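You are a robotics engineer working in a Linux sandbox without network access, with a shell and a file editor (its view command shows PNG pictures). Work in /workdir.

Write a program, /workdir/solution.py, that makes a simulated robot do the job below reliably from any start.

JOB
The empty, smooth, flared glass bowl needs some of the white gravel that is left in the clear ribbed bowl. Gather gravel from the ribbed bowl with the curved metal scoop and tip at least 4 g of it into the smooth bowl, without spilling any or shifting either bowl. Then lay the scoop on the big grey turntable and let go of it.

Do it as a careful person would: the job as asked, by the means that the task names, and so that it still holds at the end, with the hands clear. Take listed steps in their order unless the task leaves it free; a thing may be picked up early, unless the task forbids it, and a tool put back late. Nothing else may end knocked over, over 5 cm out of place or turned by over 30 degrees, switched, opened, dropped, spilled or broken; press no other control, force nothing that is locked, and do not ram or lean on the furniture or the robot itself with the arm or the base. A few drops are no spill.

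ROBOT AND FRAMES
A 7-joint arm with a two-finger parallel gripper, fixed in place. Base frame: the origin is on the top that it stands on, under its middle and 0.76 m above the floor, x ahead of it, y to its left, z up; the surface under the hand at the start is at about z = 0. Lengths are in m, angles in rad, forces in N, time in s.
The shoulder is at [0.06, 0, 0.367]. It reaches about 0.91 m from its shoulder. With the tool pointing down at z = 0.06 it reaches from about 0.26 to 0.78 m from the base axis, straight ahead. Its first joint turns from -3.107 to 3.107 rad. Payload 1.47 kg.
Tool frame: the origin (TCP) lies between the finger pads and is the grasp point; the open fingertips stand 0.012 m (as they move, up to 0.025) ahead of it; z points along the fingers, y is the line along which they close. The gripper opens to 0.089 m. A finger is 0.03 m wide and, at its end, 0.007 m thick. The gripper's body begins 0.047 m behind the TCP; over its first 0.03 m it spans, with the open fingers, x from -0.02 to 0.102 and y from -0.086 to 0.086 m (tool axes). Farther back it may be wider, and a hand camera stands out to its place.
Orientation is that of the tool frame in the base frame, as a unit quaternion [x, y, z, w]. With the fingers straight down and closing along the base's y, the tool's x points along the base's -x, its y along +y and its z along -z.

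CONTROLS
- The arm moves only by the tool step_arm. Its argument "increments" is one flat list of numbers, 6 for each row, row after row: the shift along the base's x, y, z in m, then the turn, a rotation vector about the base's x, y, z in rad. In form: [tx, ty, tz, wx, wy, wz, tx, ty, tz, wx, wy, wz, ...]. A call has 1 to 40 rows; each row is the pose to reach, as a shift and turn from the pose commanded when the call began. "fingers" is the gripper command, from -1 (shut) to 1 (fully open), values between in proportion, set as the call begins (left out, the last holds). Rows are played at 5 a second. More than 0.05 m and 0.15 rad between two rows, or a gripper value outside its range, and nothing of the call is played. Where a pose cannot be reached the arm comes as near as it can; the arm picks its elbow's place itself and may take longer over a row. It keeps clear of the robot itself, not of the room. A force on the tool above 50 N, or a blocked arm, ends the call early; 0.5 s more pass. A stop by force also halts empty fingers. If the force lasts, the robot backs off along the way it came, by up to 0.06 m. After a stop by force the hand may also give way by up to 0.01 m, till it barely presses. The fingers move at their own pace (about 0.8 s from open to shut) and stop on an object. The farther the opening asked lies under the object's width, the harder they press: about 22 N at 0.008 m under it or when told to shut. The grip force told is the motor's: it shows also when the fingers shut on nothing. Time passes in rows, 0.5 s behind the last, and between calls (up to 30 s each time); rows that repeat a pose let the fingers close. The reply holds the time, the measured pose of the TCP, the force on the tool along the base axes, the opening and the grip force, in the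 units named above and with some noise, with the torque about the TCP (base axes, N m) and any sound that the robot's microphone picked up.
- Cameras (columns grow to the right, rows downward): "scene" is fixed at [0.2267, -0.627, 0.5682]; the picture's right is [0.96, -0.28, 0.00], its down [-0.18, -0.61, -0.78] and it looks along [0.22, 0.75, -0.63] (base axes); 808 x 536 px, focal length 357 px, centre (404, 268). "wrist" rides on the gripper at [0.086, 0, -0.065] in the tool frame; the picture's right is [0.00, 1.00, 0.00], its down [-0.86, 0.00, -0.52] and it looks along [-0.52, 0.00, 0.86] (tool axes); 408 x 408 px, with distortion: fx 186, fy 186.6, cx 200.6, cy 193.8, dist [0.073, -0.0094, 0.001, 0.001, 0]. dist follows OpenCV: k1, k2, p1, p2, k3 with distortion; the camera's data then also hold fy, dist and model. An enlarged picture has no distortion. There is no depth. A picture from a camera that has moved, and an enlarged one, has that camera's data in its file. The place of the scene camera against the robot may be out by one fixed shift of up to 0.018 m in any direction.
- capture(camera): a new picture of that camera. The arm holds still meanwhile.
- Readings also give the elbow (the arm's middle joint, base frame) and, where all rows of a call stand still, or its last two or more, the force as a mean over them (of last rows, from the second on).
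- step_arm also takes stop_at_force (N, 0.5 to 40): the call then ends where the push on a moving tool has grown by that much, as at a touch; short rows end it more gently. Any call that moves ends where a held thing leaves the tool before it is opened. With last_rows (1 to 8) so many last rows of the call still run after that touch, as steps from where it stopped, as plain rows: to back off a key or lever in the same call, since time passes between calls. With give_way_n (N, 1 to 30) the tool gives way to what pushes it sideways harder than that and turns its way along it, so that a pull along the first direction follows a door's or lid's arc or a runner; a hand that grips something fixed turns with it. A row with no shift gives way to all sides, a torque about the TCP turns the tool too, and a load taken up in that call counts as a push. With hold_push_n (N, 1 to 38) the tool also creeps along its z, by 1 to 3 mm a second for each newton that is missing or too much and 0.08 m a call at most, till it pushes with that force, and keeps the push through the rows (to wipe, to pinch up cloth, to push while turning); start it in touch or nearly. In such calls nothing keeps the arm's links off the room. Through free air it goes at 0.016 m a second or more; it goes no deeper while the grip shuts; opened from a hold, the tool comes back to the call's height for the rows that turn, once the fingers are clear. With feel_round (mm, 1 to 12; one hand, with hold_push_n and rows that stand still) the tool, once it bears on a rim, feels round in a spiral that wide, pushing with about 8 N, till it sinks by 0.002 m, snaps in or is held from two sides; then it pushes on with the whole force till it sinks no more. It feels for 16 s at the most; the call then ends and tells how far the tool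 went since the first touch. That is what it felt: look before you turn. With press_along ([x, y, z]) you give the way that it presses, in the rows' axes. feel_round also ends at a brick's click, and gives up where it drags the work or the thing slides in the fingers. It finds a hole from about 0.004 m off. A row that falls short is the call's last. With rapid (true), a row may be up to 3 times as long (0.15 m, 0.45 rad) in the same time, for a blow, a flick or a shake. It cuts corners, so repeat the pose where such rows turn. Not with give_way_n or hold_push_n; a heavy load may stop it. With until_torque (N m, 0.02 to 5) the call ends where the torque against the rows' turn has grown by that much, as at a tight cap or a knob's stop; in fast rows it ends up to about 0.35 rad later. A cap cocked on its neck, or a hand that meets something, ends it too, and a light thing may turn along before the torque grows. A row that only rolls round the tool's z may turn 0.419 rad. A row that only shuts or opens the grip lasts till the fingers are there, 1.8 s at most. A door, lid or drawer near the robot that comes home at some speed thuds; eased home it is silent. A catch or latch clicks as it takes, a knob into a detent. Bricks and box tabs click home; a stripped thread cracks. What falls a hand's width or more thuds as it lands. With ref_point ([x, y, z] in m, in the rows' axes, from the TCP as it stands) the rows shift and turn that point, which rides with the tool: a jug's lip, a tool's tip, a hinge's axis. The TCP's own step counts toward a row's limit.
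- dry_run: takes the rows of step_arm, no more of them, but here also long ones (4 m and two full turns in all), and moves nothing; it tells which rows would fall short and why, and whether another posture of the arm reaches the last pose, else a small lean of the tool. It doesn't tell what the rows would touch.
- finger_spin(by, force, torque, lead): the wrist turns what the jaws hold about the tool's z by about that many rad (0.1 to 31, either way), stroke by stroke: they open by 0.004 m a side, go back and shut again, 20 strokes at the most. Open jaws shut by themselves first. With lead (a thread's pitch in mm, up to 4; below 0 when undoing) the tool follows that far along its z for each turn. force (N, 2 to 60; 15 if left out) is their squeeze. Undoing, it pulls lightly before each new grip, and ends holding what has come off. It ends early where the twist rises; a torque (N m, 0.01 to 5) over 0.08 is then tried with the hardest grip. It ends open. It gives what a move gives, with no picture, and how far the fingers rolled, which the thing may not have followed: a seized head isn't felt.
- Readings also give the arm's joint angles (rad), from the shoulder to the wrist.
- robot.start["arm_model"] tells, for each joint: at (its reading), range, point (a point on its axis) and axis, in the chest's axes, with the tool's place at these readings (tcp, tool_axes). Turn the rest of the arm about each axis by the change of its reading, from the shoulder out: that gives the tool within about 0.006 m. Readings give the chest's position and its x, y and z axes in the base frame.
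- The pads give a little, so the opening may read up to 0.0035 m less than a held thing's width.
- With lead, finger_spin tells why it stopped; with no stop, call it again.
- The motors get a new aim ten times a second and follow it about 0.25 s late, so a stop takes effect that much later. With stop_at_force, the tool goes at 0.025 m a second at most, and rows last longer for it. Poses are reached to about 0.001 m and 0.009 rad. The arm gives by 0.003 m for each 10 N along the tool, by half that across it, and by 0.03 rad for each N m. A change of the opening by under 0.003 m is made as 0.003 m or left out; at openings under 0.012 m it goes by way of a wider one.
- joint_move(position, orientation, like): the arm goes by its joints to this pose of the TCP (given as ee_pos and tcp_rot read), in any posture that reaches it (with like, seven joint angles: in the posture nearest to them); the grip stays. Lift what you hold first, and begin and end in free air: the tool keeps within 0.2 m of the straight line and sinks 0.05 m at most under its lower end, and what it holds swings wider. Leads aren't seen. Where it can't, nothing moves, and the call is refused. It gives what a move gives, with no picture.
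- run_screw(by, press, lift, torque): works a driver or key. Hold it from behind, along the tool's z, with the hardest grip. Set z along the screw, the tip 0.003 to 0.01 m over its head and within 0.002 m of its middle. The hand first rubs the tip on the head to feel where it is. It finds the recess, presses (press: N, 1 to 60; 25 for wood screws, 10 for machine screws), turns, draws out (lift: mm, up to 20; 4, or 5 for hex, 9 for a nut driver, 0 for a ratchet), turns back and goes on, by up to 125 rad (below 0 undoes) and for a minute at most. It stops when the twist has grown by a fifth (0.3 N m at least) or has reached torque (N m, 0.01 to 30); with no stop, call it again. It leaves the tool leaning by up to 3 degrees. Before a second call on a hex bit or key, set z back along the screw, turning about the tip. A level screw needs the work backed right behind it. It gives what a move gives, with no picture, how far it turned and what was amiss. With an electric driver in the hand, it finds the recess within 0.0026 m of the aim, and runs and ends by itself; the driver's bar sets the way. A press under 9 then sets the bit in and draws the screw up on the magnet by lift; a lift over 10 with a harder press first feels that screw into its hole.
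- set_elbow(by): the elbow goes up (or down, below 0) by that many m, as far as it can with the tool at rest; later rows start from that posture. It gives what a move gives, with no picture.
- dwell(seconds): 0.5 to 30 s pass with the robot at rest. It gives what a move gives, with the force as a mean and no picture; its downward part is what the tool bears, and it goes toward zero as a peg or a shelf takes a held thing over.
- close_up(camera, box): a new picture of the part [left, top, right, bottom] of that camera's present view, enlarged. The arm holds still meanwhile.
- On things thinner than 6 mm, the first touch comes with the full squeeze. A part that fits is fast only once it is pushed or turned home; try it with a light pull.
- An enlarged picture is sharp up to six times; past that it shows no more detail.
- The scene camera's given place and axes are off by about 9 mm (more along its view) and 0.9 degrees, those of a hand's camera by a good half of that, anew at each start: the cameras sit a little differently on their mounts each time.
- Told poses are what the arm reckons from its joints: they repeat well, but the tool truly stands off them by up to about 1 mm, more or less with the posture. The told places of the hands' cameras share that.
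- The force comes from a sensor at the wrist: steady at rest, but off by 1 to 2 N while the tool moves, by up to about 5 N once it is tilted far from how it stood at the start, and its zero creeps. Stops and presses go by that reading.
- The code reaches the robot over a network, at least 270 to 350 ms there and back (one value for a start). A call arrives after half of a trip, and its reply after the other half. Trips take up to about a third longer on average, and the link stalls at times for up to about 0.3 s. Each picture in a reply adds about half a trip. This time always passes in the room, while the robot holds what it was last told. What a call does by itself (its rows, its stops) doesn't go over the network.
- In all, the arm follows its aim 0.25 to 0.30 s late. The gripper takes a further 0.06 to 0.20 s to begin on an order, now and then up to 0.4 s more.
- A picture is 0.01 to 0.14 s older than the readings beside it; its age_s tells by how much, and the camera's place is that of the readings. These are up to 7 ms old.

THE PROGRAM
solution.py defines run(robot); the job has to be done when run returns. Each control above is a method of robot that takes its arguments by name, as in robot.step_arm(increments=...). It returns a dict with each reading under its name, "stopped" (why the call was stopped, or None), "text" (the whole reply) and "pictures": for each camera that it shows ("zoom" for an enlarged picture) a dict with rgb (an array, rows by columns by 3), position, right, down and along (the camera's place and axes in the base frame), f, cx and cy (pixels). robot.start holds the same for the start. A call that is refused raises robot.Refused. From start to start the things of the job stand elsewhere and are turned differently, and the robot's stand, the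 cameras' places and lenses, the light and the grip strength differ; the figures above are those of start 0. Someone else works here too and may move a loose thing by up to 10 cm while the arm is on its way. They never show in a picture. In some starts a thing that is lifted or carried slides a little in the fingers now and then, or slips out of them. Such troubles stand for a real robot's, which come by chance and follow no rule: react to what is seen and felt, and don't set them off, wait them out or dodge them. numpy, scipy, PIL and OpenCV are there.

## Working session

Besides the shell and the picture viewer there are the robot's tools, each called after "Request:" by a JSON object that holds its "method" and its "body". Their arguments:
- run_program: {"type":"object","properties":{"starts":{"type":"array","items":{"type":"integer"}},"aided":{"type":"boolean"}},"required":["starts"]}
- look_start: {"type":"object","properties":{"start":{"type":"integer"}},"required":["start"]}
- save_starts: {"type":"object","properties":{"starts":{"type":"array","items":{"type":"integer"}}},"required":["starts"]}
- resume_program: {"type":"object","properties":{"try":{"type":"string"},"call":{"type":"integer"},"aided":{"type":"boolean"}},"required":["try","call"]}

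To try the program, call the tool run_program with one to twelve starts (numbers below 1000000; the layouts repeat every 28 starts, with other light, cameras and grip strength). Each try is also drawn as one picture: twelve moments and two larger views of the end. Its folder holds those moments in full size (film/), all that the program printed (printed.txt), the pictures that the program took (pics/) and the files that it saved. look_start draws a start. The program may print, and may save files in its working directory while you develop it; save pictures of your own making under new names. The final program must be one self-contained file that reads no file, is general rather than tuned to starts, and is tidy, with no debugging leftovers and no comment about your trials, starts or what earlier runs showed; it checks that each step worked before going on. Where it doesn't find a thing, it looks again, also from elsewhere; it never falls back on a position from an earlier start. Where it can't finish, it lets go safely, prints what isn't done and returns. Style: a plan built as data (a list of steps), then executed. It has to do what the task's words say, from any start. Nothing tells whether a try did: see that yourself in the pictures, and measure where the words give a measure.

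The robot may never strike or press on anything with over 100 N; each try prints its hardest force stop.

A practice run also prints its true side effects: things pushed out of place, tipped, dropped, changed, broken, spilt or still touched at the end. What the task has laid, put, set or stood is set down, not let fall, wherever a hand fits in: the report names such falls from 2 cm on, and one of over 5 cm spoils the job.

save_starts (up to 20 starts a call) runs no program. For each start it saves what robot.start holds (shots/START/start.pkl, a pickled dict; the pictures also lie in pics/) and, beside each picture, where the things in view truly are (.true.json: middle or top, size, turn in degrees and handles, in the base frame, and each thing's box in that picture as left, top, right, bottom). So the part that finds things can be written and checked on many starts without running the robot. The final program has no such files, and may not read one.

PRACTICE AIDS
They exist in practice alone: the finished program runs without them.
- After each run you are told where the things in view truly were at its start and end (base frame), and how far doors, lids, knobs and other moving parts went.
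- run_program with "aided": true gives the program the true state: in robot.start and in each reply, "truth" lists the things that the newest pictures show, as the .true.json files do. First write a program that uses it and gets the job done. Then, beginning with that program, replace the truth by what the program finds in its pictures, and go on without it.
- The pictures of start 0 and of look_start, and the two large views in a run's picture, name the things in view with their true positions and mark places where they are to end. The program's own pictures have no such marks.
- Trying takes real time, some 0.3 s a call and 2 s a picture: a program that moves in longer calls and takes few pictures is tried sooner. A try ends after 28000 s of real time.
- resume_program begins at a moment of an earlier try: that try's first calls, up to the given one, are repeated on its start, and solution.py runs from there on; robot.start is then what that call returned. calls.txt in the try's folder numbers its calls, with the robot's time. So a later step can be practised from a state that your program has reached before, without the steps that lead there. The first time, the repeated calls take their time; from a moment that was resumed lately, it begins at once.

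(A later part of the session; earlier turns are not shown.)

```bash
cd /workdir; cat dev/p5_job.py
```

```text
# ---------------------------------------------------------------- moving

SLOW, GENTLE, STEADY, BRISK, FAST = (0.007, 0.045), (0.013, 0.07), (0.016, 0.065), (0.03, 0.12), (0.042, 0.135)


def finger_command(gap):
    return float(np.clip(2 * gap / OPEN - 1, -1, 1))


class Arm:
    """The robot's moves, each of them checked."""

    def __init__(self, robot):
        self.robot = robot
        self.reading = robot.start
        self.kinematics = Kinematics(robot.start)
        self.holding = None

    @property
    def joints(self):
        return np.array(self.reading["joint angles"])

    @property
    def tool(self):
        return pose(Rotation.from_quat(self.reading["tcp_rot"]).as_matrix(), self.reading["ee_pos"])

    @property
    def balls(self):
        return SCOOP_BALLS if self.holding else FINGER_BALLS

    def has(self, hold):
        return hold.gaps[0] < self.reading["finger_gap"] < hold.gaps[1]

    def note(self, reading):
        self.reading = reading
        if self.holding and not self.has(self.holding):
            self.holding = None
            raise ScoopLost("the scoop has left the fingers")

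    def try_rows(self, aims, **options):
        """Go through the tool poses, and tell whether the last one was reached."""
        for first in range(0, len(aims), 40):
            now = self.tool
            rows = [np.r_[aim[:3, 3] - now[:3, 3], Rotation.from_matrix(aim[:3, :3] @ now[:3, :3].T).as_rotvec()]
                    for aim in aims[first:first + 40]]
            self.note(self.robot.step_arm(increments=np.ravel(rows).tolist(), **options))
            if self.reading["stopped"]:
                return False
        return np.linalg.norm(Kinematics.miss(self.tool[None], aims[-1])) < 0.012

    def try_keys(self, keys, grip, pace, **options):
        """Go from where the tool is to the first key, and on along the others."""
        aims = pose_steps(self.tool, key_pose(keys[0]) @ grip, *np.ravel(pace)[:2]) + key_steps(keys, grip, pace)
        return self.try_rows(aims, **options)

    def along(self, keys, grip, pace, **options):
        if not self.try_keys(keys, grip, pace, **options):
            raise Failed(f"the arm stopped short ({self.reading['stopped'] or 'out of reach'})")

    def rise_to(self, height):
        aim = self.tool
        if aim[2, 3] < height:
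            aim[2, 3] = height
            self.try_rows(pose_steps(self.tool, aim, *BRISK))

    def open_to(self, gap):
        self.holding = None
        self.try_rows([self.tool], fingers=finger_command(gap))

    def close(self, hold):
        self.open_to(0)
        if not self.has(hold):
            raise Failed("the fingers missed the scoop")
        self.holding = hold

    def swing(self, last, piece=0.9):
        """Go by the joints to a posture, in pieces short enough to keep to the straight line between the postures."""
        first = self.joints
        count = int(np.ceil(np.abs(last - first).max() / piece))
        for joints in np.linspace(first, last, count + 1)[1:]:
            tool = self.kinematics.forward(joints[None])[0][0]
            try:
                self.note(self.robot.joint_move(position=tool[:3, 3].tolist(), like=joints.tolist(),
                                                orientation=Rotation.from_matrix(tool[:3, :3]).as_quat().tolist()))
            except self.robot.Refused:
                if piece > 0.3:
                    self.swing(joints, piece / 4)
                elif not self.try_rows(pose_steps(self.tool, tool, *BRISK)):
                    raise Failed("the arm found no way there")
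            if self.reading["stopped"]:
                raise Failed(f"the arm was stopped ({self.reading['stopped']})")

    def travel(self, goal, room):
        """Go to a posture if there is a clear way, and tell whether there was."""
        way = self.kinematics.way(self.joints, goal, room, self.balls)
        for posture in way or []:
            self.swing(posture)
        return way is not None


# ---------------------------------------------------------------- the job

# A look is (the place looked at, the camera's height, the ways that it may face).
SURVEY = ([(0.62 * heading(way), 0.56, way + rad([0, 20, -20])) for way in rad([20, -25, 65])]
          + [(far * heading(rad(way)), 0.56, AZIMUTHS[::2])
             for far, way in ((0.75, 45), (0.75, 0), (0.42, 40), (0.42, -45), (0.45, 90), (0.42, 0), (0.75, 80))])
CARRY_TURNS = rad(np.arange(-120, 121, 20))
ROOMY = 0.35
CLEAR_HEIGHT = 0.26


class Job:
    """What is known of the table, and the steps of the job."""

    def __init__(self, robot):
        self.arm = Arm(robot)
        self.kinematics = self.arm.kinematics
        self.eyes = Eyes(self.arm)
        self.places = {}
        self.sought = set(THINGS)
        self.load = 0
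        self.grams_seen = 0.0
        self.grams_added = 0.0
        self.short_strokes = 0
        self.set_down_last = False

    # What is known

    @property
    def room(self):
        return Room(self.places, self.eyes.scene_camera)

    @property
    def served(self):
        """Whether the smooth bowl holds enough, with a margin for pebbles miscounted."""
        return self.grams_seen + self.grams_added >= 1.25 * WANTED_GRAMS

    @property
    def laid(self):
        """Whether the scoop lies on the turntable, and was set down there rather than lost."""
        return (self.set_down_last and SCOOP not in self.sought
                and np.linalg.norm(self.places[SCOOP][:2] - self.places[TURNTABLE]) < 0.05)

    @property
    def needs_scoop(self):
        return not self.arm.holding and not (self.served and self.laid)

    @property
    def needs_stroke(self):
        return not self.served and not self.load

    @property
    def sits_well(self):
        """Whether the scoop has slid so little that it is safe in the fingers for a stroke and the tipping."""
        ahead, _, droop, _, roll = np.abs(self.eyes.slide)
        return ahead < 0.014 and droop < rad(11) and roll < rad(13)

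    def floor_at(self, place):
        on_turntable = TURNTABLE in self.places and np.linalg.norm(place[:2] - self.places[TURNTABLE]) < TURNTABLE.radius
        return TURNTABLE.height if on_turntable else 0.0

    def scoop_key(self, height):
        scoop = self.places[SCOOP]
        return level_key(scoop[:2], scoop[2], self.floor_at(scoop) + height)

    # Getting about

    def routes(self, grip, legs, starts=None, tries=30):
        """Clear routes through the legs, from one of the starting keys or else from where the arm is."""
        joints, room = self.arm.joints, self.room
        if starts is None:
            routes = [Route(grip, joints, joints, pose_key(self.arm.tool @ np.linalg.inv(grip)), 1.0)]
        else:
            routes = routes_from(self.kinematics, room, grip, starts, joints, tries)
        for leg in legs:
            routes = extend_routes(self.kinematics, room, routes, leg)
        return routes

    def grip_as_seen(self, roll):
        """The working grip as the scoop now sits in it, for a hand that makes up for so much of the scoop's roll."""
        slide = self.eyes.slide
        return np.linalg.inv(axis_in_tool(slide[None])[0] @ rolled(roll - slide[4]) @ LIP_FROM_AXIS)

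    def upright_routes(self, legs, starts=None):
        """Routes for the scoop as it sits in the fingers. The hand undoes as much of its roll as it has room for."""
        roll, best = self.eyes.slide[4], []
        for share in (0, 0.5, 1):
            grip = self.grip_as_seen(roll - share * np.clip(roll, -rad(20), rad(20)))
            best = max(best, self.routes(grip, legs, starts), key=ease_of)
            if ease_of(best) > 0.2:
                break
        return best

    def begin(self, routes):
        """Travel to the start of the best route that can be got to, and return that route."""
        for route in routes[:8]:
            if self.arm.travel(route.first, self.room):
                return route
        raise Failed("there is no clear way")

    def look_at(self, place, height=0.42, ways=AZIMUTHS[::2]):
        """Point the hand's camera down at a place, with the fingers and a held scoop out of the line of sight."""
        way, back = (part.ravel() for part in np.meshgrid(ways, [0, 0.1, 0.2]))
        turns = turn(2, way) @ leaning_tool(rad(-5 if self.arm.holding else 25) + np.arctan2(back, height))
        cameras = np.c_[place[:2] - back[:, None] * heading(way), np.full(len(way), height)]
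        joints, which, _ = self.kinematics.postures(pose(turns, cameras - turns @ WRIST_CAMERA), self.room, 12)
        ease = self.kinematics.free_ease(joints, self.room, self.arm.balls)
        worth = np.minimum(ease, 0.8) - 0.1 * np.linalg.norm(joints - self.arm.joints, axis=1) - 2 * back[which]
        return any(self.arm.travel(joints[i], self.room) for i in np.argsort(-worth)[:6] if ease[i] > 0)

    # Looking

    def see(self, thing, leeway=np.inf):
        """Bring a thing's place up to date, and return the view.

        It is a failure if the thing has moved by more than the leeway, or isn't seen although its place is in sight.
        """
        view, before = self.eyes.table_view(), self.places[thing]
        floor, least = (self.floor_at(before), 0.5) if thing is SCOOP else (0.0, 0.25)
        place = self.eyes.follow(view, thing, before, least, floor)
        if place is None:
            if view.share_seen(outline_at(thing, before, floor)) < least:
                return view
            self.sought.add(thing)
            raise Failed(f"the {thing.name} isn't seen where it was")
        self.places[thing] = place
        if np.linalg.norm(place[:2] - before[:2]) + 0.1 * np.abs(wrap(place[2:3] - before[2:3])).sum() > leeway:
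            if not self.load:
                self.sought.add(thing)
            raise Failed(f"the {thing.name} has moved")
        return view

    def see_from_above(self, thing):
        if not self.look_at(self.places[thing]):
            raise Failed(f"the {thing.name} can't be looked at")
        return self.see(thing)

    def looks(self, leads):
        """Where to look: where the sought things were last seen, then all over the table, following up leads."""
        yield from [(self.places[thing], 0.48) for thing in THINGS if thing in self.sought and thing in self.places]
        for i, look in enumerate(SURVEY):
            yield look
            for thing in THINGS:
                if i >= 2 and thing in self.sought and thing in leads:
                    yield leads.pop(thing)[0], 0.48

    def find_things(self):
        self.arm.rise_to(CLEAR_HEIGHT if self.places else 0.4)
        leads = {}
        for look in self.looks(leads):
            if self.look_at(*look):
                view = self.eyes.table_view()
                for thing in [thing for thing in THINGS if thing in self.sought]:
                    place, agreement = self.eyes.identify(view, thing, self.floor_at)
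                    if agreement >= thing.sure:
                        self.places[thing] = place
                        self.sought.remove(thing)
                    elif agreement > leads.get(thing, (None, 0.8 * thing.sure))[1]:
                        leads[thing] = place, agreement
            if not self.sought:
                return
        raise Failed("not seen: " + ", ".join(thing.name for thing in THINGS if thing in self.sought))

    # Taking the scoop

    def lower_hand(self, hold, height, opening):
        key = rolled_key(self.scoop_key(height), hold.roll * np.sign(self.places[SCOOP][3]))
        self.arm.along([key], hold.grip, STEADY, stop_at_force=8, fingers=finger_command(opening))

    def grasp(self, hold):
        """From over the scoop, bring the open fingers down round it, looking on the way, and shut them."""
        for height, opening in ((0.05, OPEN), (0.0, hold.opening)):
            self.see(SCOOP, leeway=0.025)
            self.lower_hand(hold, height, opening)
        self.set_down_last = False
        self.arm.close(hold)

    def keep_if_square(self):
        """Look at the scoop that has just been gripped, and let it go again unless it sits well."""
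        self.eyes.slide = np.zeros(5)
        if not (self.eyes.watch_blade(self.eyes.view()) and self.sits_well):
            self.arm.open_to(OPEN)
        return self.arm.holding is not None

    def taking_routes(self):
        keys = taking_keys(self.scoop_key(0))
        return self.routes(WORKING_GRIP, [lambda _: [(0, keys)]], [self.scoop_key(HOVER)], tries=100)

    def present_scoop(self):
        """If the working hold has no room where the scoop lies, turn and shift the scoop on that top."""
        if any(route.ease > ROOMY for route in self.taking_routes()):
            return
        scoop, floor = self.places[SCOOP], self.floor_at(self.places[SCOOP])
        rests = better_rests(self.kinematics, self.room, scoop[:2], scoop[2], floor)
        legs = [down_and_up(floor, floor + SKIM), slide_along(rests, floor)]
        ways = [(route.worth - 0.06 * i, i, route) for i, hold in enumerate(BLADE_HOLDS if floor else TURNING_HOLDS)
                for route in self.routes(hold.grip, legs, [self.scoop_key(HOVER)])[:1]]
        if not ways:
            return
        _, i, route = max(ways)
        hold, keys = TURNING_HOLDS[i], self.begin([route]).legs[1]
        self.grasp(hold)
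        self.arm.along(keys[1:-1], hold.grip, STEADY)
        self.places[SCOOP] = scoop_place(keys[-1])
        self.arm.open_to(hold.opening)
        self.arm.along(keys[-1:], hold.grip, BRISK)
        self.arm.open_to(OPEN)

    def take_scoop(self):
        """Shut the fingers on the scoop, with the hand rolled the other way if it doesn't sit well, and lift it."""
        routes = self.taking_routes()
        onward = routes
        for leg in [] if self.served else self.gravel_legs(AZIMUTHS)[:2]:
            onward = extend_routes(self.kinematics, self.room, onward, leg)
        self.begin([route for route in onward if route.ease > ROOMY][:4] + routes)
        self.grasp(WORKING_HOLD)
        if not self.keep_if_square():
            self.places[SCOOP][3] *= -1
            self.lower_hand(WORKING_HOLD, 0.0, OPEN)
            self.arm.close(WORKING_HOLD)
            if not self.keep_if_square():
                raise Failed("the scoop sits badly in the fingers")
        self.arm.along([with_height(self.scoop_key(0), 0.13)], WORKING_GRIP, STEADY)

    # Moving the gravel

    def gravel_legs(self, turns):
        ribbed, flared = self.places[RIBBED], self.places[FLARED]
        return [go_over(ribbed, turns, EMPTY), stroke_through(ribbed, deeper=0.004 * min(self.short_strokes, 2)),
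                go_over(flared, CARRY_TURNS, LOADED), tip_into(flared)]

    def bring_scoop(self):
        """Bring the scoop level over the gravel: straight there, or else in a posture that has more room."""
        routes = self.upright_routes(self.gravel_legs(AZIMUTHS))
        if ease_of(routes) < ROOMY:
            starts = [carry_key(self.places[RIBBED], way, EMPTY) for way in AZIMUTHS]
            routes = max(routes, self.upright_routes(self.gravel_legs([0]), starts), key=ease_of)
        route = self.begin(routes)
        if not np.allclose(*route.legs[0]):
            self.arm.along(route.legs[0], route.grip, FAST)
        self.see(RIBBED, leeway=0.025)

    def gather(self):
        """Draw the scoop through the top of the gravel, gently enough to leave the bowl in its place."""
        if not self.sits_well:
            raise Failed("the scoop has slid in the fingers")
        route = self.begin(self.upright_routes(self.gravel_legs(rad([0, 10, -10]))))
        keys, grip = route.legs[1], route.grip
        self.load = 1
        self.arm.along(keys[:4], grip, [FAST, BRISK, SLOW])
        if not self.arm.try_keys(keys[3:5], grip, SLOW, stop_at_force=7):
            stuck = pose_key(self.arm.tool @ np.linalg.inv(grip))
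            keys[4:6, :2] = stuck[:2]
            keys[4:6, 2] += 0.005
        self.arm.along(keys[4:], grip, [GENTLE, GENTLE, STEADY, STEADY])
        self.load = self.eyes.count_load()
        if not self.load:
            self.short_strokes += 1
            raise Failed("the scoop came up empty")

    def tip_over(self, bowl):
        """Carry the gravel to a bowl, and tip it in from just over the rim."""
        before = self.places[bowl]
        route = self.begin(self.upright_routes([go_over(before, CARRY_TURNS, LOADED), tip_into(before)]))
        keys, grip = route.legs[1], route.grip
        self.arm.along([route.legs[0][0], *keys[:3]], grip, BRISK)
        self.see(bowl, leeway=0.02)
        keys[:, :2] += self.places[bowl] - before
        self.arm.along([*keys[2:5], *[keys[4]] * 3], grip, BRISK)
        for _ in range(2):
            if not self.eyes.count_load():
                break
            self.arm.try_rows([key_pose(with_height(keys[4], keys[4, 2] + up)) @ grip for up in (0.015, 0, 0.015, 0, 0, 0)])
        self.load = 0
        self.arm.along(keys[5:], grip, BRISK)

    def tip(self):
        """Tip the load into the smooth bowl. A heap has a good quarter more pebbles than show."""
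        grams = 1.25 * PEBBLE_GRAMS * self.load
        self.tip_over(FLARED)
        self.grams_added += grams

    def tip_back(self):
        self.tip_over(RIBBED)

    def measure(self):
        view = self.see_from_above(FLARED)
        self.grams_seen = PEBBLE_GRAMS * self.eyes.count_pebbles(view, self.places[FLARED])
        self.grams_added = 0.0
        if not self.served:
            self.short_strokes += 1
            raise Failed(f"only about {self.grams_seen:.0f} g show in the smooth bowl")

    # Putting the scoop down

    def set_down(self, middle, azimuths):
        """Lower the level scoop till it touches, open the fingers and draw the hand up."""
        floor, grip = self.floor_at(middle), self.grip_as_seen(roll=0)
        legs = [lower_onto(middle, floor, azimuths)]
        routes = self.routes(grip, legs)
        if ease_of(routes) < ROOMY:
            starts = [level_key(middle, way, CARRY_HEIGHT) for way in azimuths]
            routes = max(routes, self.routes(grip, legs, starts), key=ease_of)
        start, over, key, _ = self.begin(routes).legs[0]
        self.arm.along([start, over, with_height(key, floor + 0.03)], grip, [FAST, BRISK])
        if floor:
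            self.see(TURNTABLE, leeway=0.02)
        self.arm.try_keys([with_height(key, floor - 0.008)], grip, SLOW, stop_at_force=3)
        if (self.arm.tool @ np.linalg.inv(grip))[2, 3] > floor + 0.018:
            raise Failed("the scoop met something on the way down")
        self.places[SCOOP], self.set_down_last = scoop_place(key), True
        self.arm.open_to(OPEN)
        self.arm.rise_to(CLEAR_HEIGHT)

    def lay_scoop(self):
        self.set_down(self.places[TURNTABLE], AZIMUTHS)

    def put_back(self):
        self.set_down(self.places[SCOOP][:2], self.places[SCOOP][2:3])

    def check_scoop(self):
        self.see_from_above(SCOOP)
        if not self.laid:
            raise Failed("the scoop doesn't lie on the turntable")

    # When something has gone wrong

    def recover(self, trouble):
        """Draw the hand up. Unless it has the scoop in the working hold, open it and count the scoop as lost."""
        if isinstance(trouble, ScoopLost):
            self.places[SCOOP] = np.r_[self.arm.tool[:2, 3], 0, 0]
        if self.arm.holding is WORKING_HOLD:
            self.arm.rise_to(0.2)
            return
        self.load = 0
        self.sought.add(SCOOP)
        self.arm.open_to(max(self.arm.reading["finger_gap"] + 0.01, 0.05))
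        self.arm.rise_to(CLEAR_HEIGHT)
        self.arm.open_to(OPEN)


@dataclass(frozen=True)
class Step:
    """A step of the plan: it is done where it is needed, and may fail so many times before the job is given up."""
    aim: str
    action: callable
    needed: callable = lambda job: True
    tries: int = 4


PLAN = [
    Step("tip the gravel back, to be free to look round", Job.tip_back, lambda job: job.load and job.sought),
    Step("put the scoop back, to take it anew", Job.put_back,
         lambda job: job.arm.holding and job.needs_stroke and not job.sits_well),
    Step("find the things", Job.find_things, lambda job: job.sought, tries=2),
    Step("turn the scoop to the hand", Job.present_scoop, lambda job: job.needs_scoop),
    Step("take the scoop", Job.take_scoop, lambda job: job.needs_scoop, tries=12),
    Step("bring the scoop to the ribbed bowl", Job.bring_scoop, lambda job: job.needs_stroke, tries=5),
    Step("gather gravel from the ribbed bowl", Job.gather, lambda job: job.needs_stroke, tries=6),
    Step("tip the gravel into the smooth bowl", Job.tip, lambda job: job.load),
    Step("see whether the smooth bowl needs more", Job.measure, lambda job: not job.served),
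    Step("lay the scoop on the turntable", Job.lay_scoop, lambda job: job.arm.holding),
    Step("see that the smooth bowl holds enough", Job.measure, lambda job: job.grams_added),
    Step("see that the scoop lies on the turntable", Job.check_scoop),
]
GIVING_UP = [
    Step("tip the gravel back", Job.tip_back, lambda job: job.load),
    Step("lay the scoop on the turntable", Job.lay_scoop, lambda job: job.arm.holding),
    Step("put the scoop back on the table", Job.put_back, lambda job: job.arm.holding),
]


def carry_out(job, steps):
    """Do the steps that are still needed, in their order, up to the first that fails. Return that one, or None."""
    troubles = Failed, job.arm.robot.Refused
    for step in steps:
        try:
            if step.needed(job):
                step.action(job)
        except troubles as trouble:
            print(f"Could not {step.aim}: {trouble}.")
            try:
                job.recover(trouble)
            except troubles as further:
                with suppress(*troubles):
                    job.recover(further)
            return step
    return None


def give_up(job):
    for step in GIVING_UP:
        carry_out(job, [step])
    if not job.served:
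        print(f"Not done: only about {job.grams_seen:.0f} g of gravel were seen in the smooth bowl.")
    if not job.laid:
        print("Not done: the scoop has not been seen to lie on the turntable.")


def run(robot):
    job, failures = Job(robot), []
    while all(failures.count(step) < step.tries for step in PLAN):
        failed = carry_out(job, PLAN)
        if failed is None:
            print(f"Done: about {job.grams_seen:.0f} g of gravel show in the smooth bowl, and the scoop lies on the turntable.")
            return
        failures.append(failed)
    give_up(job)
```

```bash
cd /workdir; cat dev/p2_vision.py; cat dev/rec.py dev/t_pres3.py dev/lg.sh dev/lib.py
```

```text
# ---------------------------------------------------------------- pictures

WRIST_CAMERA = np.array([0.086, 0, -0.065])
WRIST_MOUNT = pose(turn(1, rad(-31.14)) @ turn(2, rad(90)), WRIST_CAMERA)


def edge_field(grey, smooth, faint):
    """Edge directions as doubled angles, so that both sides of a line agree; edges below faint count less."""
    grey = cv2.GaussianBlur(grey, (0, 0), 0.7)
    gx, gy = (cv2.Sobel(grey, cv2.CV_32F, dx, 1 - dx, scale=1 / 8) for dx in (1, 0))
    tensor = cv2.GaussianBlur(np.dstack([gx * gx - gy * gy, 2 * gx * gy, gx * gx + gy * gy]), (0, 0), smooth)
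    return tensor[..., :2] / (tensor[..., 2:] + faint ** 2)


def doubled_normals(tangents):
    x, y = tangents[..., 0], tangents[..., 1]
    return np.stack([y * y - x * x, -2 * x * y], -1) / (x * x + y * y + 1e-18)[..., None]


def sample(image, pixels):
    pixels = pixels.astype(np.float32) - 0.5
    return cv2.remap(image, pixels[..., 0], pixels[..., 1], cv2.INTER_LINEAR)


def pieces(corners, step):
    """A line through the corners, cut into short pieces: an array of their two ends."""
    corners = np.asarray(corners, float)
    along = np.r_[0, np.cumsum(np.linalg.norm(np.diff(corners, axis=0), axis=1))]
    cuts = np.linspace(0, along[-1], max(1, round(along[-1] / step)) + 1)
    points = np.stack([np.interp(cuts, along, corners[:, i]) for i in range(3)], 1)
    return np.stack([points[:-1], points[1:]], 1)


def box(xs, ys, zs):
    return np.array([[x, y, z] for x in xs for y in ys for z in zs])


def mirrored(outline):
    return np.concatenate([outline, outline[:, ::-1] * [1, -1, 1]])


def climb(score, first, spread, rounds=7, tries=250):
    """The best numbers near the first ones, by drawing ever closer round the best so far."""
    random = np.random.default_rng(0)
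    best, shape = np.array(first, float), np.diag(np.square(spread))
    for _ in range(rounds):
        trials = np.vstack([best, random.multivariate_normal(best, shape, tries, method="eigh")])
        ranked = trials[np.argsort(-score(trials))[:tries // 10]]
        best = ranked[0]
        shape = 0.15 * shape + 0.85 * (ranked - best).T @ (ranked - best) / len(ranked)
    return best


class View:
    """A picture, cleared of a colour cast, and its camera, whose place is put right by an offset along its own axes."""

    def __init__(self, picture, offset=(0, 0, 0), cast=1.0):
        self.rgb = (np.asarray(picture["rgb"]) / cast).astype(np.float32)
        self.axes = np.array([picture["right"], picture["down"], picture["along"]])
        self.position = picture["position"] + np.asarray(offset) @ self.axes
        self.tool = pose(self.axes.T, picture["position"]) @ np.linalg.inv(WRIST_MOUNT)
        self.focal = np.array([picture["f"], picture.get("fy", picture["f"])])
        self.zoom = self.focal[0] / 186
        self.centre = np.array([picture["cx"], picture["cy"]])
        self.lens = picture.get("dist", np.zeros(5))
        self.grey = np.log(self.rgb.mean(2) + 20)
        self.clear = np.ones(self.grey.shape, np.float32)

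    def pixels(self, points):
        local = (points - self.position) @ self.axes.T
        x, y = (np.clip(local[..., i] / np.maximum(local[..., 2], 1e-3), -1.6, 1.6) for i in (0, 1))
        k1, k2, p1, p2, k3 = self.lens
        r = x * x + y * y
        grow = 1 + r * (k1 + r * (k2 + r * k3))
        bent = [x * grow + 2 * p1 * x * y + p2 * (r + 2 * x * x), y * grow + p1 * (r + 2 * y * y) + 2 * p2 * x * y]
        return np.stack(bent, -1) * self.focal + self.centre

    def pixel_size(self, point):
        return max((point - self.position) @ self.axes[2], 0.05) / self.focal[0]

    def hide(self, points):
        """Leave out the part of the picture that a solid with these corners covers."""
        hull = cv2.convexHull(np.round(self.pixels(points)).astype(np.int32))
        cv2.fillConvexPoly(self.clear, hull, 0)
        cv2.polylines(self.clear, [hull], True, 0, int(round(self.focal[0] / 25)))

    def hide_hand(self, gap):
        tip = 0.025 - 0.013 * (gap / OPEN) ** 2
        for side in (-1, 1):
            for ys, zs in (((0, 0.011), (tip - 0.04, tip)), ((-0.004, 0.04), (-0.06, tip - 0.04))):
                self.hide(carry_points(self.tool, box((-0.015, 0.015), side * (gap / 2 + np.array(ys)), zs)))
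        self.hide(carry_points(self.tool, box((-0.02, 0.027), (-0.09, 0.09), (-0.08, -0.046))))

    def flat(self, image, middle, height, reach, step):
        """The image as seen straight down on a level plane: columns go with x and rows with y."""
        ticks = np.arange(-int(reach / step), int(reach / step) + 1) * step
        x, y = np.meshgrid(middle[0] + ticks, middle[1] + ticks)
        return sample(image, self.pixels(np.dstack([x, y, np.full_like(x, height)])))

    def agreement(self, field, outlines, least=0.6):
        """How well the edges follow each outline, from 0 to 1; less if under the least share of it is in sight."""
        ends = self.pixels(outlines)
        middles = ends.mean(-2)
        seen = sample(self.clear, middles)
        match = (sample(field, middles) * doubled_normals(ends[..., 1, :] - ends[..., 0, :])).sum(-1)
        return (match * seen).sum(-1) / np.maximum(seen.sum(-1), least * seen.shape[-1])

    def share_seen(self, outline):
        return sample(self.clear, self.pixels(outline.mean(-2)[None])).mean()

    def search(self, outline, azimuths, middle, reach, least, count):
        """The best few places (x, y, azimuth) within reach for a nearly level outline."""
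        height, size = outline[..., 2].mean(), np.linalg.norm(outline[..., :2], axis=-1).max()
        step = max(self.pixel_size(np.r_[middle, height]), 0.001)
        clear = self.flat(self.clear, middle, height, reach + size, step)
        field = edge_field(self.flat(self.grey, middle, height, reach + size, step), 0.003 / step, 0.006)
        clear = cv2.erode(clear, np.ones((7, 7)))
        thin = max(1, int(0.0035 / step))
        first = len(clear) // 2 % thin
        layers = np.dstack([field * clear[..., None], clear])[first::thin, first::thin]
        step, half, best, way = step * thin, int(size / (step * thin)) + 2, -1.0, 0.0
        for azimuth in azimuths:
            turned = (outline @ turn(2, azimuth).T)[..., :2]
            column, row = np.round(turned.mean(1) / step).astype(int).T + half
            stamp = np.zeros((2 * half + 1, 2 * half + 1, 3), np.float32)
            np.add.at(stamp, (row, column), np.c_[doubled_normals(turned[:, 1] - turned[:, 0]), np.ones(len(row))])
            a, b, seen = (cv2.filter2D(layers[..., i], -1, stamp[..., i], borderType=cv2.BORDER_CONSTANT) for i in range(3))
            score = (a + b) / np.maximum(seen, least * len(outline))
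            best, way = np.maximum(best, score), np.where(score > best, azimuth, way)
        row, column = np.nonzero(best == cv2.dilate(best, np.ones((7, 7))))
        shifts = (np.c_[column, row] - len(best) // 2) * step
        order = [i for i in np.argsort(-best[row, column]) if np.linalg.norm(shifts[i]) <= reach]
        return [np.r_[middle + shifts[i], way[row[i], column[i]]] for i in order[:count]]

    def settle(self, outlines_of, first, spread, least, doubt=lambda trials: 0):
        """The numbers near the first ones whose outline lies best on the edges, and its agreement."""
        best = first
        for smooth, faint, share in ((2.5 * np.sqrt(self.zoom), 0.012, 1.0), (0.9, 0.03, 0.35)):
            field = edge_field(self.grey, smooth, faint)
            best = climb(lambda trials: self.agreement(field, outlines_of(trials), least) - doubt(trials),
                         best, share * np.array(spread))
        return best, self.agreement(edge_field(self.grey, 1.3, 0.005), outlines_of(best[None]), least)[0]


def colour_cast(picture):
    """The cast of the hand's camera, from the white housing that fills the middle of the picture's lower edge."""
    rgb = np.asarray(picture["rgb"])
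    third = rgb.shape[1] // 3
    white = np.median(rgb[-24:, third:-third], axis=(0, 1)) + 1
    return white / white.mean()


def camera_offset(picture):
    """How far the hand's camera sits from its told place, from the outlines of the open fingers."""
    corners = np.array([[0.015, 0.007, 0], [0.015, 0.007, 0.012], [0.015, 0, 0.012], [-0.015, 0, 0.012], [-0.015, 0, -0.022]])
    finger = pieces(corners + [0, 0.0457, 0], 0.002)
    view = View(picture)
    outline = carry_points(view.tool, mirrored(finger))
    shade = np.clip(view.grey, np.log(55), np.log(150))

    def contrast(offsets, width):
        ends = view.pixels(outline - (offsets @ view.axes)[:, None, None])
        along = ends[..., 1, :] - ends[..., 0, :]
        out = along[..., ::-1] * [-1, 1] / np.linalg.norm(along, axis=-1, keepdims=True) * width
        soft = cv2.GaussianBlur(shade, (0, 0), 0.7 * width)
        return (sample(soft, ends.mean(-2) + out) - sample(soft, ends.mean(-2) - out)).mean(-1)

    offset = climb(partial(contrast, width=4), np.zeros(3), [0.005, 0.005, 0.007])
    return climb(partial(contrast, width=1.3), offset, [0.0015, 0.0015, 0.002])


# ---------------------------------------------------------------- finding things

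# Edges of the scoop about its handle's axis: the rim of the blade, and the sides of the handle.
# The crosswise edges are cut finer, so that they weigh as much as the lengthwise ones and mere stripes don't agree.
BLADE_EDGES = mirrored(np.concatenate([
    pieces([[-0.0202, 0, 0.008], [-0.0202, 0.0353, 0.008]], 0.003),
    pieces([[-0.0202, 0.0353, 0.008], [0.03, 0.037, 0.0103], [0.06, 0.0373, 0.0066], [0.08, 0.0363, -0.0007]], 0.007),
    pieces([[0.08, 0.0363, -0.0007], [0.094, 0.031, -0.0074], [0.1075, 0.012, -0.014], [0.1107, 0, -0.018]], 0.004)]))
HANDLE_EDGES = mirrored(np.concatenate([
    pieces([[-0.027, 0.007, 0], [-0.05, 0.007, 0], [-0.08, 0.0098, 0], [-0.1, 0.0095, 0]], 0.007),
    pieces([[-0.1, 0.0095, 0], [-0.1065, 0.007, 0], [-0.1095, 0, 0]], 0.004)]))
BLADE_FLOOR = np.array([[-0.0202, 0.03, -0.012], [-0.0202, 0, -0.025], [-0.0202, -0.03, -0.012]])
BLADE_BOX = [40, 55, 360, 375]
# The farther the blade rolls between the fingers, the narrower is their gap: (gaps, rolls).
ROLL_BY_GAP = ([0.058, 0.0648, 0.0688, 0.0708, 0.0725, 0.0742], rad([50, 34, 24, 18, 11, 0]))


def edges_of(thing, floor, trials):
    """The edges of a thing that rests at (x, y, azimuth, roll) on a top of this height."""
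    if thing is SCOOP:
        axis = pose(turn(2, trials[:, 2]), np.c_[trials[:, :2], np.full(len(trials), floor + HANDLE_HEIGHT)])[:, None]
        return np.concatenate([carry_points(axis @ rolled(trials[:, None, 3]), BLADE_EDGES),
                               carry_points(axis, HANDLE_EDGES)], 1)
    ring = np.c_[thing.radius * heading(np.linspace(0, 2 * np.pi, 73)), np.full(73, thing.height)]
    return np.stack([ring[:-1], ring[1:]], 1) + np.c_[trials[:, :2], np.zeros(len(trials))][:, None, None]


def outline_at(thing, place, floor=0.0):
    return edges_of(thing, floor, np.pad(place, (0, 4 - len(place)))[None])[0]


def colourless(view, place, floor):
    """Whether the picture shows grey, white or bare metal round a place, as it does on all things of the job."""
    rgb = view.flat(view.rgb, place, floor + 0.03, 0.025, 0.002)
    return np.median(np.ptp(rgb, axis=2) / (rgb.max(2) + 20)) < 0.18


def locate(view, thing, middle, reach, least, floor=0.0):
    """Likely places of a thing, each with its agreement, the best first. The scoop's has its azimuth and roll too."""
    if thing is SCOOP:
        azimuths, spread = rad(np.arange(0, 360, 6)), [0.007, 0.007, 0.06, 0.12]
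    else:
        azimuths, spread = [0.0], [0.003, 0.003]
    rough = view.search(outline_at(thing, np.zeros(2), floor), azimuths, middle, reach, least, count=5)
    found = [view.settle(partial(edges_of, thing, floor), np.r_[first, 0][:len(spread)], spread, least) for first in rough]
    apart = []
    for place, agreement in sorted(found, key=lambda one: -one[1]):
        if colourless(view, place, floor) and all(np.linalg.norm(place[:2] - other[:2]) > 0.03 for other, _ in apart):
            apart.append((place, agreement))
    return apart


def graininess(view, place):
    """How grainy the middle of a round thing looks; not a number if it is out of sight."""
    grey, clear = (view.flat(image, place, 0.03, 0.06, 0.002) for image in (view.grey, view.clear))
    clear = cv2.erode(clear, np.ones((9, 9))) > 0.99
    grain = np.abs(cv2.GaussianBlur(grey, (0, 0), 0.6) - cv2.GaussianBlur(grey, (0, 0), 2.5))
    return np.median(grain[clear]) if clear.mean() > 0.25 else np.nan


def grain_fits(view, thing, place):
    return not thing.grain or thing.grain[0] <= graininess(view, place) < thing.grain[1]


def axis_in_tool(trials):
    """The handle's axis in the tool frame, for a scoop that has slid by (ahead, left, droop, yaw, roll) in the grip.

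    The blade rolls about its lower rim, so that its axis rises as it rolls.
    """
    rise = 0.026 * np.maximum(np.abs(np.sin(trials[:, 4])) - 0.16, 0)
    slide = pose(turn(2, trials[:, 3]) @ turn(1, trials[:, 2]), np.outer(rise, [0, 0, 1]))
    shift = pose(rolled(trials[:, 4])[:, :3, :3], np.c_[trials[:, :2], np.zeros(len(trials))])
    return np.linalg.inv(LIP_FROM_AXIS @ WORKING_GRIP) @ slide @ shift


def find_slide(view, before, gap):
    """How the scoop has slid in the working grip, and the agreement."""
    most = np.interp(gap, *ROLL_BY_GAP)

    def edges(trials):
        return carry_points((view.tool @ axis_in_tool(trials))[:, None], BLADE_EDGES)

    def doubt(trials):
        odd = np.c_[trials[:, :4] - before[:4], np.maximum(np.abs(trials[:, 4]) - most, 0)]
        return 0.03 * np.square(odd / [0.01, 0.003, rad(7), rad(3), rad(6)]).sum(1)

    firsts = [np.r_[before[:4], -most], np.r_[before[:4], most], before + [0.008, 0, rad(-4), 0, 0]]
    return max((view.settle(edges, first, [0.004, 0.002, 0.05, 0.02, 0.07], 0.6, doubt) for first in firsts),
               key=lambda one: one[1])


def find_pebbles(view, middle, reach, least):
    """Where round patches of a pebble's size and warm tint show, on the plane through the middle that faces the camera."""
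    step, ring = 0.0004, np.arange(-16, 17)
    sight = (middle - view.position) / np.linalg.norm(middle - view.position)
    across = np.cross(view.axes[1], sight) / np.linalg.norm(np.cross(view.axes[1], sight))
    ticks = np.arange(-reach, reach, step)
    points = middle + ticks[None, :, None] * across + ticks[:, None, None] * np.cross(sight, across)
    pixels = view.pixels(points)
    field = edge_field(sample(view.grey, pixels), 1.0, 0.008) * cv2.erode(sample(view.clear, pixels), np.ones((7, 7)))[..., None]
    x, y = np.meshgrid(ring, ring)
    weight = np.exp(-0.5 * (np.hypot(x, y) - PEBBLE_RADIUS / step) ** 2)
    stamp = doubled_normals(np.dstack([-y, x])) * (weight / weight.sum())[..., None]
    colour = np.log(sample(view.rgb, pixels) + 10)
    warmth = cv2.GaussianBlur(colour[..., 0] - colour[..., 2], (0, 0), 4)
    score = sum(cv2.filter2D(field[..., i], -1, stamp[..., i]) for i in (0, 1))
    score += 5 * np.clip(warmth - np.percentile(warmth, 30), 0, 0.06)
    peaks = score == cv2.dilate(score, cv2.getStructuringElement(cv2.MORPH_ELLIPSE, (29, 29)))
    return points[peaks & (score > least)]


class Eyes:
    """What the hand's camera tells from where it is."""

    def __init__(self, arm):
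        self.arm = arm
        pictures = arm.robot.start["pictures"]
        self.scene_camera = np.array(pictures["scene"]["position"])
        self.size = np.array(np.shape(pictures["wrist"]["rgb"])[1::-1])
        self.offset = camera_offset(pictures["wrist"])
        self.cast = colour_cast(pictures["wrist"])
        self.slide = np.zeros(5)

    def view(self, part=None):
        if part is None:
            return View(self.arm.robot.capture(camera="wrist")["pictures"]["wrist"], self.offset, self.cast)
        return View(self.arm.robot.close_up(camera="wrist", box=part)["pictures"]["zoom"], self.offset, self.cast)

    def axis(self, view):
        return view.tool @ axis_in_tool(self.slide[None])[0]

    def watch_blade(self, view):
        """Measure how the scoop sits in the working hold, and tell whether its blade was seen there."""
        slide, agreement = find_slide(view, self.slide, self.arm.reading["finger_gap"])
        if agreement > 0.45:
            self.slide = slide
        return agreement > 0.45

    def table_view(self, part=None):
        """A new picture, or an enlarged part of it, with the hand and a held scoop left out."""
        view = self.view(part)
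        if self.arm.holding:
            if part is None:
                self.watch_blade(view)
            for points in (np.vstack([BLADE_EDGES[:, 0], BLADE_FLOOR]), HANDLE_EDGES[:, 0]):
                view.hide(carry_points(self.axis(view), points))
        view.hide_hand(self.arm.reading["finger_gap"])
        return view

    def close_view(self, view, middle, reach):
        """An enlarged picture of what a view shows round a point."""
        pixels = view.pixels(middle + np.c_[reach * heading(AZIMUTHS), np.zeros(len(AZIMUTHS))])
        half = int(np.clip(np.ptp(pixels, axis=0).max() / 2, 34, self.size.min() / 2))
        centre = np.clip((pixels.min(0) + pixels.max(0)) / 2, half, self.size - half).astype(int)
        return self.table_view(np.r_[centre - half, centre + half].tolist())

    def identify(self, view, thing, floor_at):
        """A thing's likeliest place anywhere in a view, and its agreement with an enlarged picture of that place."""
        least = 0.5 if self.arm.holding else 0.75
        best = (None, 0.0)
        for guess, agreement in locate(view, thing, view.position[:2], 0.6, least)[:3]:
            if best[1] < thing.sure and agreement > 0.75 * thing.sure and grain_fits(view, thing, guess):
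                floor = floor_at(guess) if thing is SCOOP else 0.0
                close = self.close_view(view, np.r_[guess[:2], floor + thing.height], thing.radius + 0.035)
                found = [one for one in locate(close, thing, guess[:2], 0.04, least, floor) if grain_fits(close, thing, one[0])]
                best = max([best, *found], key=lambda one: one[1])
        return best

    def follow(self, view, thing, before, least, floor):
        """The place of a thing near where it was, of which a part may be hidden; None if it isn't seen."""
        found = [(agreement + 0.2 * (np.linalg.norm(place[:2] - before[:2]) < 0.018), place)
                 for place, agreement in locate(view, thing, before[:2], 0.13, least, floor)]
        belief, place = max(found, key=lambda one: one[0], default=(0, None))
        return place if belief > thing.near else None

    def count_load(self):
        """How many pebbles show within the rim of the held scoop."""
        view = self.view(BLADE_BOX)
        self.watch_blade(view)
        rim = cv2.convexHull(view.pixels(carry_points(self.axis(view), BLADE_EDGES[:, 0])).astype(np.float32))
        pebbles = find_pebbles(view, carry_points(self.axis(view), np.array([[0.085, 0, -0.015]]))[0], 0.06, 0.68)
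        return sum(cv2.pointPolygonTest(rim, pixel.tolist(), False) > 0 for pixel in view.pixels(pebbles))

    def count_pebbles(self, view, bowl):
        """How many pebbles show on the floor of the smooth bowl."""
        middle = np.r_[bowl, 0.012]
        pebbles = find_pebbles(self.close_view(view, middle, 0.065), middle, 0.06, 0.58)
        return int((np.linalg.norm(pebbles - middle, axis=1) < 0.043).sum())


# ---- development recorder
import pickle as _pk, time as _tm, builtins as _bi
import numpy as _np; _np.set_printoptions(suppress=True)
def print(*a):
    t=' '.join(map(str,a)); open('log.txt','a').write(t+'\n')
    if t.startswith(('Could','Done','Not','   !!','   SOUND')): _bi.print(t)
_NAMES={RIBBED:'ribbed bowl',FLARED:'flared bowl',TURNTABLE:'turntable',SCOOP:'metal scoop'}
class _Proxy:
    def __init__(s,r):
        s.r=r; s.start=r.start; s.Refused=r.Refused; s.n=0; s.known={}; s.tag='start'; s.job=None; s.t=0; s.keep(r.start)
    def keep(s,r):
        for t in r.get('truth') or []:
            o=s.known.get(t['name']); s.known[t['name']]=t
            if o and t['name'] in('ribbed bowl','flared bowl','turntable'):
                d=np.linalg.norm(np.subtract(o.get('centre',o.get('top')),t.get('centre',t.get('top'))))
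                if d>.004: print('   !! %s moved %d mm at t=%s'%(t['name'],d*1e3,r.get('time_s')))
        if r.get('pictures'):
            s.n+=1; d={k:v for k,v in r.items() if k!='truth'}; d['known']=dict(s.known); d['tag']=s.tag
            if s.job: d.update(gap=s.job.arm.reading['finger_gap'],holding=bool(s.job.arm.holding),slide=s.job.eyes.slide,offset=s.job.eyes.offset,places={t.name:p for t,p in s.job.places.items()})
            _pk.dump(d,open(f'{s.n:03d}_{s.tag}.pkl','wb'))
        if r.get('stopped'): print('   stop:',str(r['stopped'])[11:50],r.get('contact_force'),'z',r['ee_pos'][2],'scoopz',s.known.get('metal scoop',{}).get('centre',[0]*3)[2],'t',r.get('time_s'))
        if any(w in r.get('text','') for w in('thud','sound','heard','clatter')) and s.tag!='start': print('   SOUND',[l[:150] for l in r['text'].split('\n') if any(w in l for w in('thud','sound','heard','clatter'))])
        s.t=r.get('time_s',s.t); return r
    def __getattr__(s,k):
        f=getattr(s.r,k); return lambda **kw: s.keep(f(**kw))
    def true(s,th):
        t=s.known.get(_NAMES[th])
        if not t: return None
        if th is SCOOP: az=wrap(rad(t['yaw'])+np.pi); return np.r_[np.array(t['handles'][0][:2])+0.0655*heading(az),az]
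        return np.array(t.get('centre',t.get('top'))[:2])
_P=[None]
def _err(th,p):
    t=_P[0].true(th)
    return '%s'%np.round(p,3) if t is None else '%d'%(np.linalg.norm(p[:2]-t[:2])*1e3)+('/%d'%np.degrees(wrap(p[2]-t[2])) if th is SCOOP else '')
_locate=locate
def locate(view,thing,middle,reach,least,floor=0.0):
    F=_locate(view,thing,middle,reach,least,floor)
    print('      #%d %s r%.2f'%(_P[0].n,thing.name[:6],reach),' '.join('[%s a%.2f v%.2f%s]'%(_err(thing,p),a,view.share_seen(outline_at(thing,p,floor)),' g%.3f'%graininess(view,p) if thing.grain else '') for p,a in F[:3]))
    return F
_find_slide=find_slide
def find_slide(view,before,gap):
    s,a=_find_slide(view,before,gap); print('      #%d slide'%_P[0].n,(s*[1e3,1e3,57.3,57.3,57.3]).round(1),'a%.2f'%a,'gap',_P[0].job.arm.reading['finger_gap']); return s,a
def _spy(cls,name):
    f=getattr(cls,name)
    def g(*a,**k):
        r=f(*a,**k); print('      %s ->'%name,r); return r
    setattr(cls,name,g)
_spy(Eyes,'count_load'); _spy(Eyes,'count_pebbles')
_init=Job.__init__
def _i(self,robot): _init(self,robot); robot.job=self
Job.__init__=_i
_close=Arm.close
def _c(self,hold):
    try: _close(self,hold)
    finally: print('      close',[i for i,h in enumerate(TURNING_HOLDS) if h is hold],self.reading['finger_gap'])
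Arm.close=_c
_begin=Job.begin
def _b(self,routes):
    r=_begin(self,routes)
    if _P[0].tag in('gather','tip','layscoop','takescoop','bringscoop','putback'): print('      route ease %.2f'%r.ease,[np.degrees(l[min(2,len(l)-1),3:]).round().tolist() for l in r.legs])
    return r
Job.begin=_b
def _wrapstep(st):
    def act(job):
        _P[0].tag=st.action.__name__.replace('_',''); print('%s t=%s'%(_P[0].tag,_P[0].t)); st.action(job)
    return Step(st.aim,act,st.needed,st.tries)
PLAN=[_wrapstep(s) for s in PLAN]; GIVING_UP=[_wrapstep(s) for s in GIVING_UP]
_run=run
def run(robot):
    _P[0]=_Proxy(robot); _run(_P[0]); print('end t=',_P[0].t)
import sys,time,json; sys.path.insert(0,'dev'); from lib import *
class R: pass
def job_for(n):
    st=pickle.load(open(f'shots/{n}/start.pkl','rb')); r=R(); r.start=st
    j=Job.__new__(Job); j.arm=Arm(r); j.kinematics=j.arm.kinematics; j.eyes=R(); j.eyes.scene_camera=np.array(st['pictures']['scene']['position']); j.eyes.slide=np.zeros(5)
    known={}
    for f in glob.glob(f'shots/{n}/pics/*.true.json'):
        T=json.load(open(f)); T=T if isinstance(T,list) else T.get('things',T)
        for t in T: known[t['name']]=t
    j.places={th:tr({'known':known},th) for th in THINGS}; j.short_strokes=0
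    return j
if __name__=='__main__':
  rng=np.random.default_rng(int(sys.argv[1]))
  for n in map(int,sys.argv[2:]):
    j=job_for(n)
    if any(v is None for v in j.places.values()): print(n,'missing'); continue
    if int(sys.argv[1]):
        for _ in range(50):
            s=j.places[SCOOP]+np.r_[rng.uniform(.04,.1)*heading(rng.uniform(0,7)),rng.normal()*.2]
            if j.room.gap_on_table(carry_points(key_pose(level_key(s[:2],s[2],0)),SCOOP_CORNERS)).min()>0: j.places[SCOOP]=s; break
    s=j.places[SCOOP]; t=time.time(); e0=max([r.ease for r in j.taking_routes()],default=0); out='%d scoop %s %d ease %.2f'%(n,s[:2].round(2),np.degrees(wrap(s[2])),e0)
    if e0<=.35:
        legs=[down_and_up(0,0.006),slide_along(better_rests(j.kinematics,j.room,s[:2],s[2]))]
        ways=[(route.worth-0.06*i,i,route) for i,hold in enumerate(TURNING_HOLDS) for route in j.routes(hold.grip,legs,[j.scoop_key(HOVER)])[:1]]
        if ways:
            _,i,route=max(ways); j.places[SCOOP]=s2=scoop_place(route.legs[1][-1]); out+=' hold %d e%.2f -> %s %d ease %.2f'%(i,route.ease,s2[:2].round(2),np.degrees(wrap(s2[2])),max([r.ease for r in j.taking_routes()],default=0))
        else: out+=' NO WAY'
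    print(out,'%.1fs'%(time.time()-t),flush=True)
#!/bin/bash
# compact log: skip the survey's details
for r in "$@"; do echo "== $r"; awk '/^findthings/{s=1;print;next} /^[a-z]/{s=0} !s' runs/$r/log.txt | sed -E 's/^ +//; s/\] \[[^]]*\] \[[^]]*\]$/]/' | tr '\n' '|' | sed 's/|\([a-z]* t=\)/\n\1/g'; echo; done
import sys; sys.path.insert(0,'dev'); from data import *
exec(''.join(open(f'dev/{n}.py').read() for n in ('p1_geom','p3_plan','p4_legs','p2_vision','p5_job')))
NAMES={RIBBED:'ribbed bowl',FLARED:'flared bowl',TURNTABLE:'turntable',SCOOP:'metal scoop'}
def tr(d,th):
    t=d['known'].get(NAMES[th])
    if not t: return None
    if th is SCOOP: az=rad(t['yaw'])+np.pi; return np.r_[np.array(t['handles'][0][:2])+.0655*heading(az),az,-.14]
    return np.array(t.get('centre',t.get('top'))[:2])
def rec(run,n):
    f=glob.glob(f'runs/{run}/{n:03d}_*.pkl')[0]; d=pickle.load(open(f,'rb')); d['file']=f; d['pic']=d['pictures'].get('zoom') or d['pictures'].get('wrist'); return d
def cast(d): return colour_cast(pickle.load(open(d['file'].rsplit('/',1)[0]+'/001_start.pkl','rb'))['pictures']['wrist'])
def view(d):
    v=View(d['pic'],d['offset'],cast(d)); v.hide_hand(d['gap'])
    if d['holding']:
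        ax=v.tool@axis_in_tool(d['slide'][None])[0]
        for p in (np.vstack([BLADE_EDGES[:,0],BLADE_FLOOR]),HANDLE_EDGES[:,0]): v.hide(carry_points(ax,p))
    return v
def masked(v):
    im=np.clip(v.rgb,0,255).astype(np.uint8); im[v.clear<.5]=im[v.clear<.5]//2+np.array([110,0,0],np.uint8); return im
```

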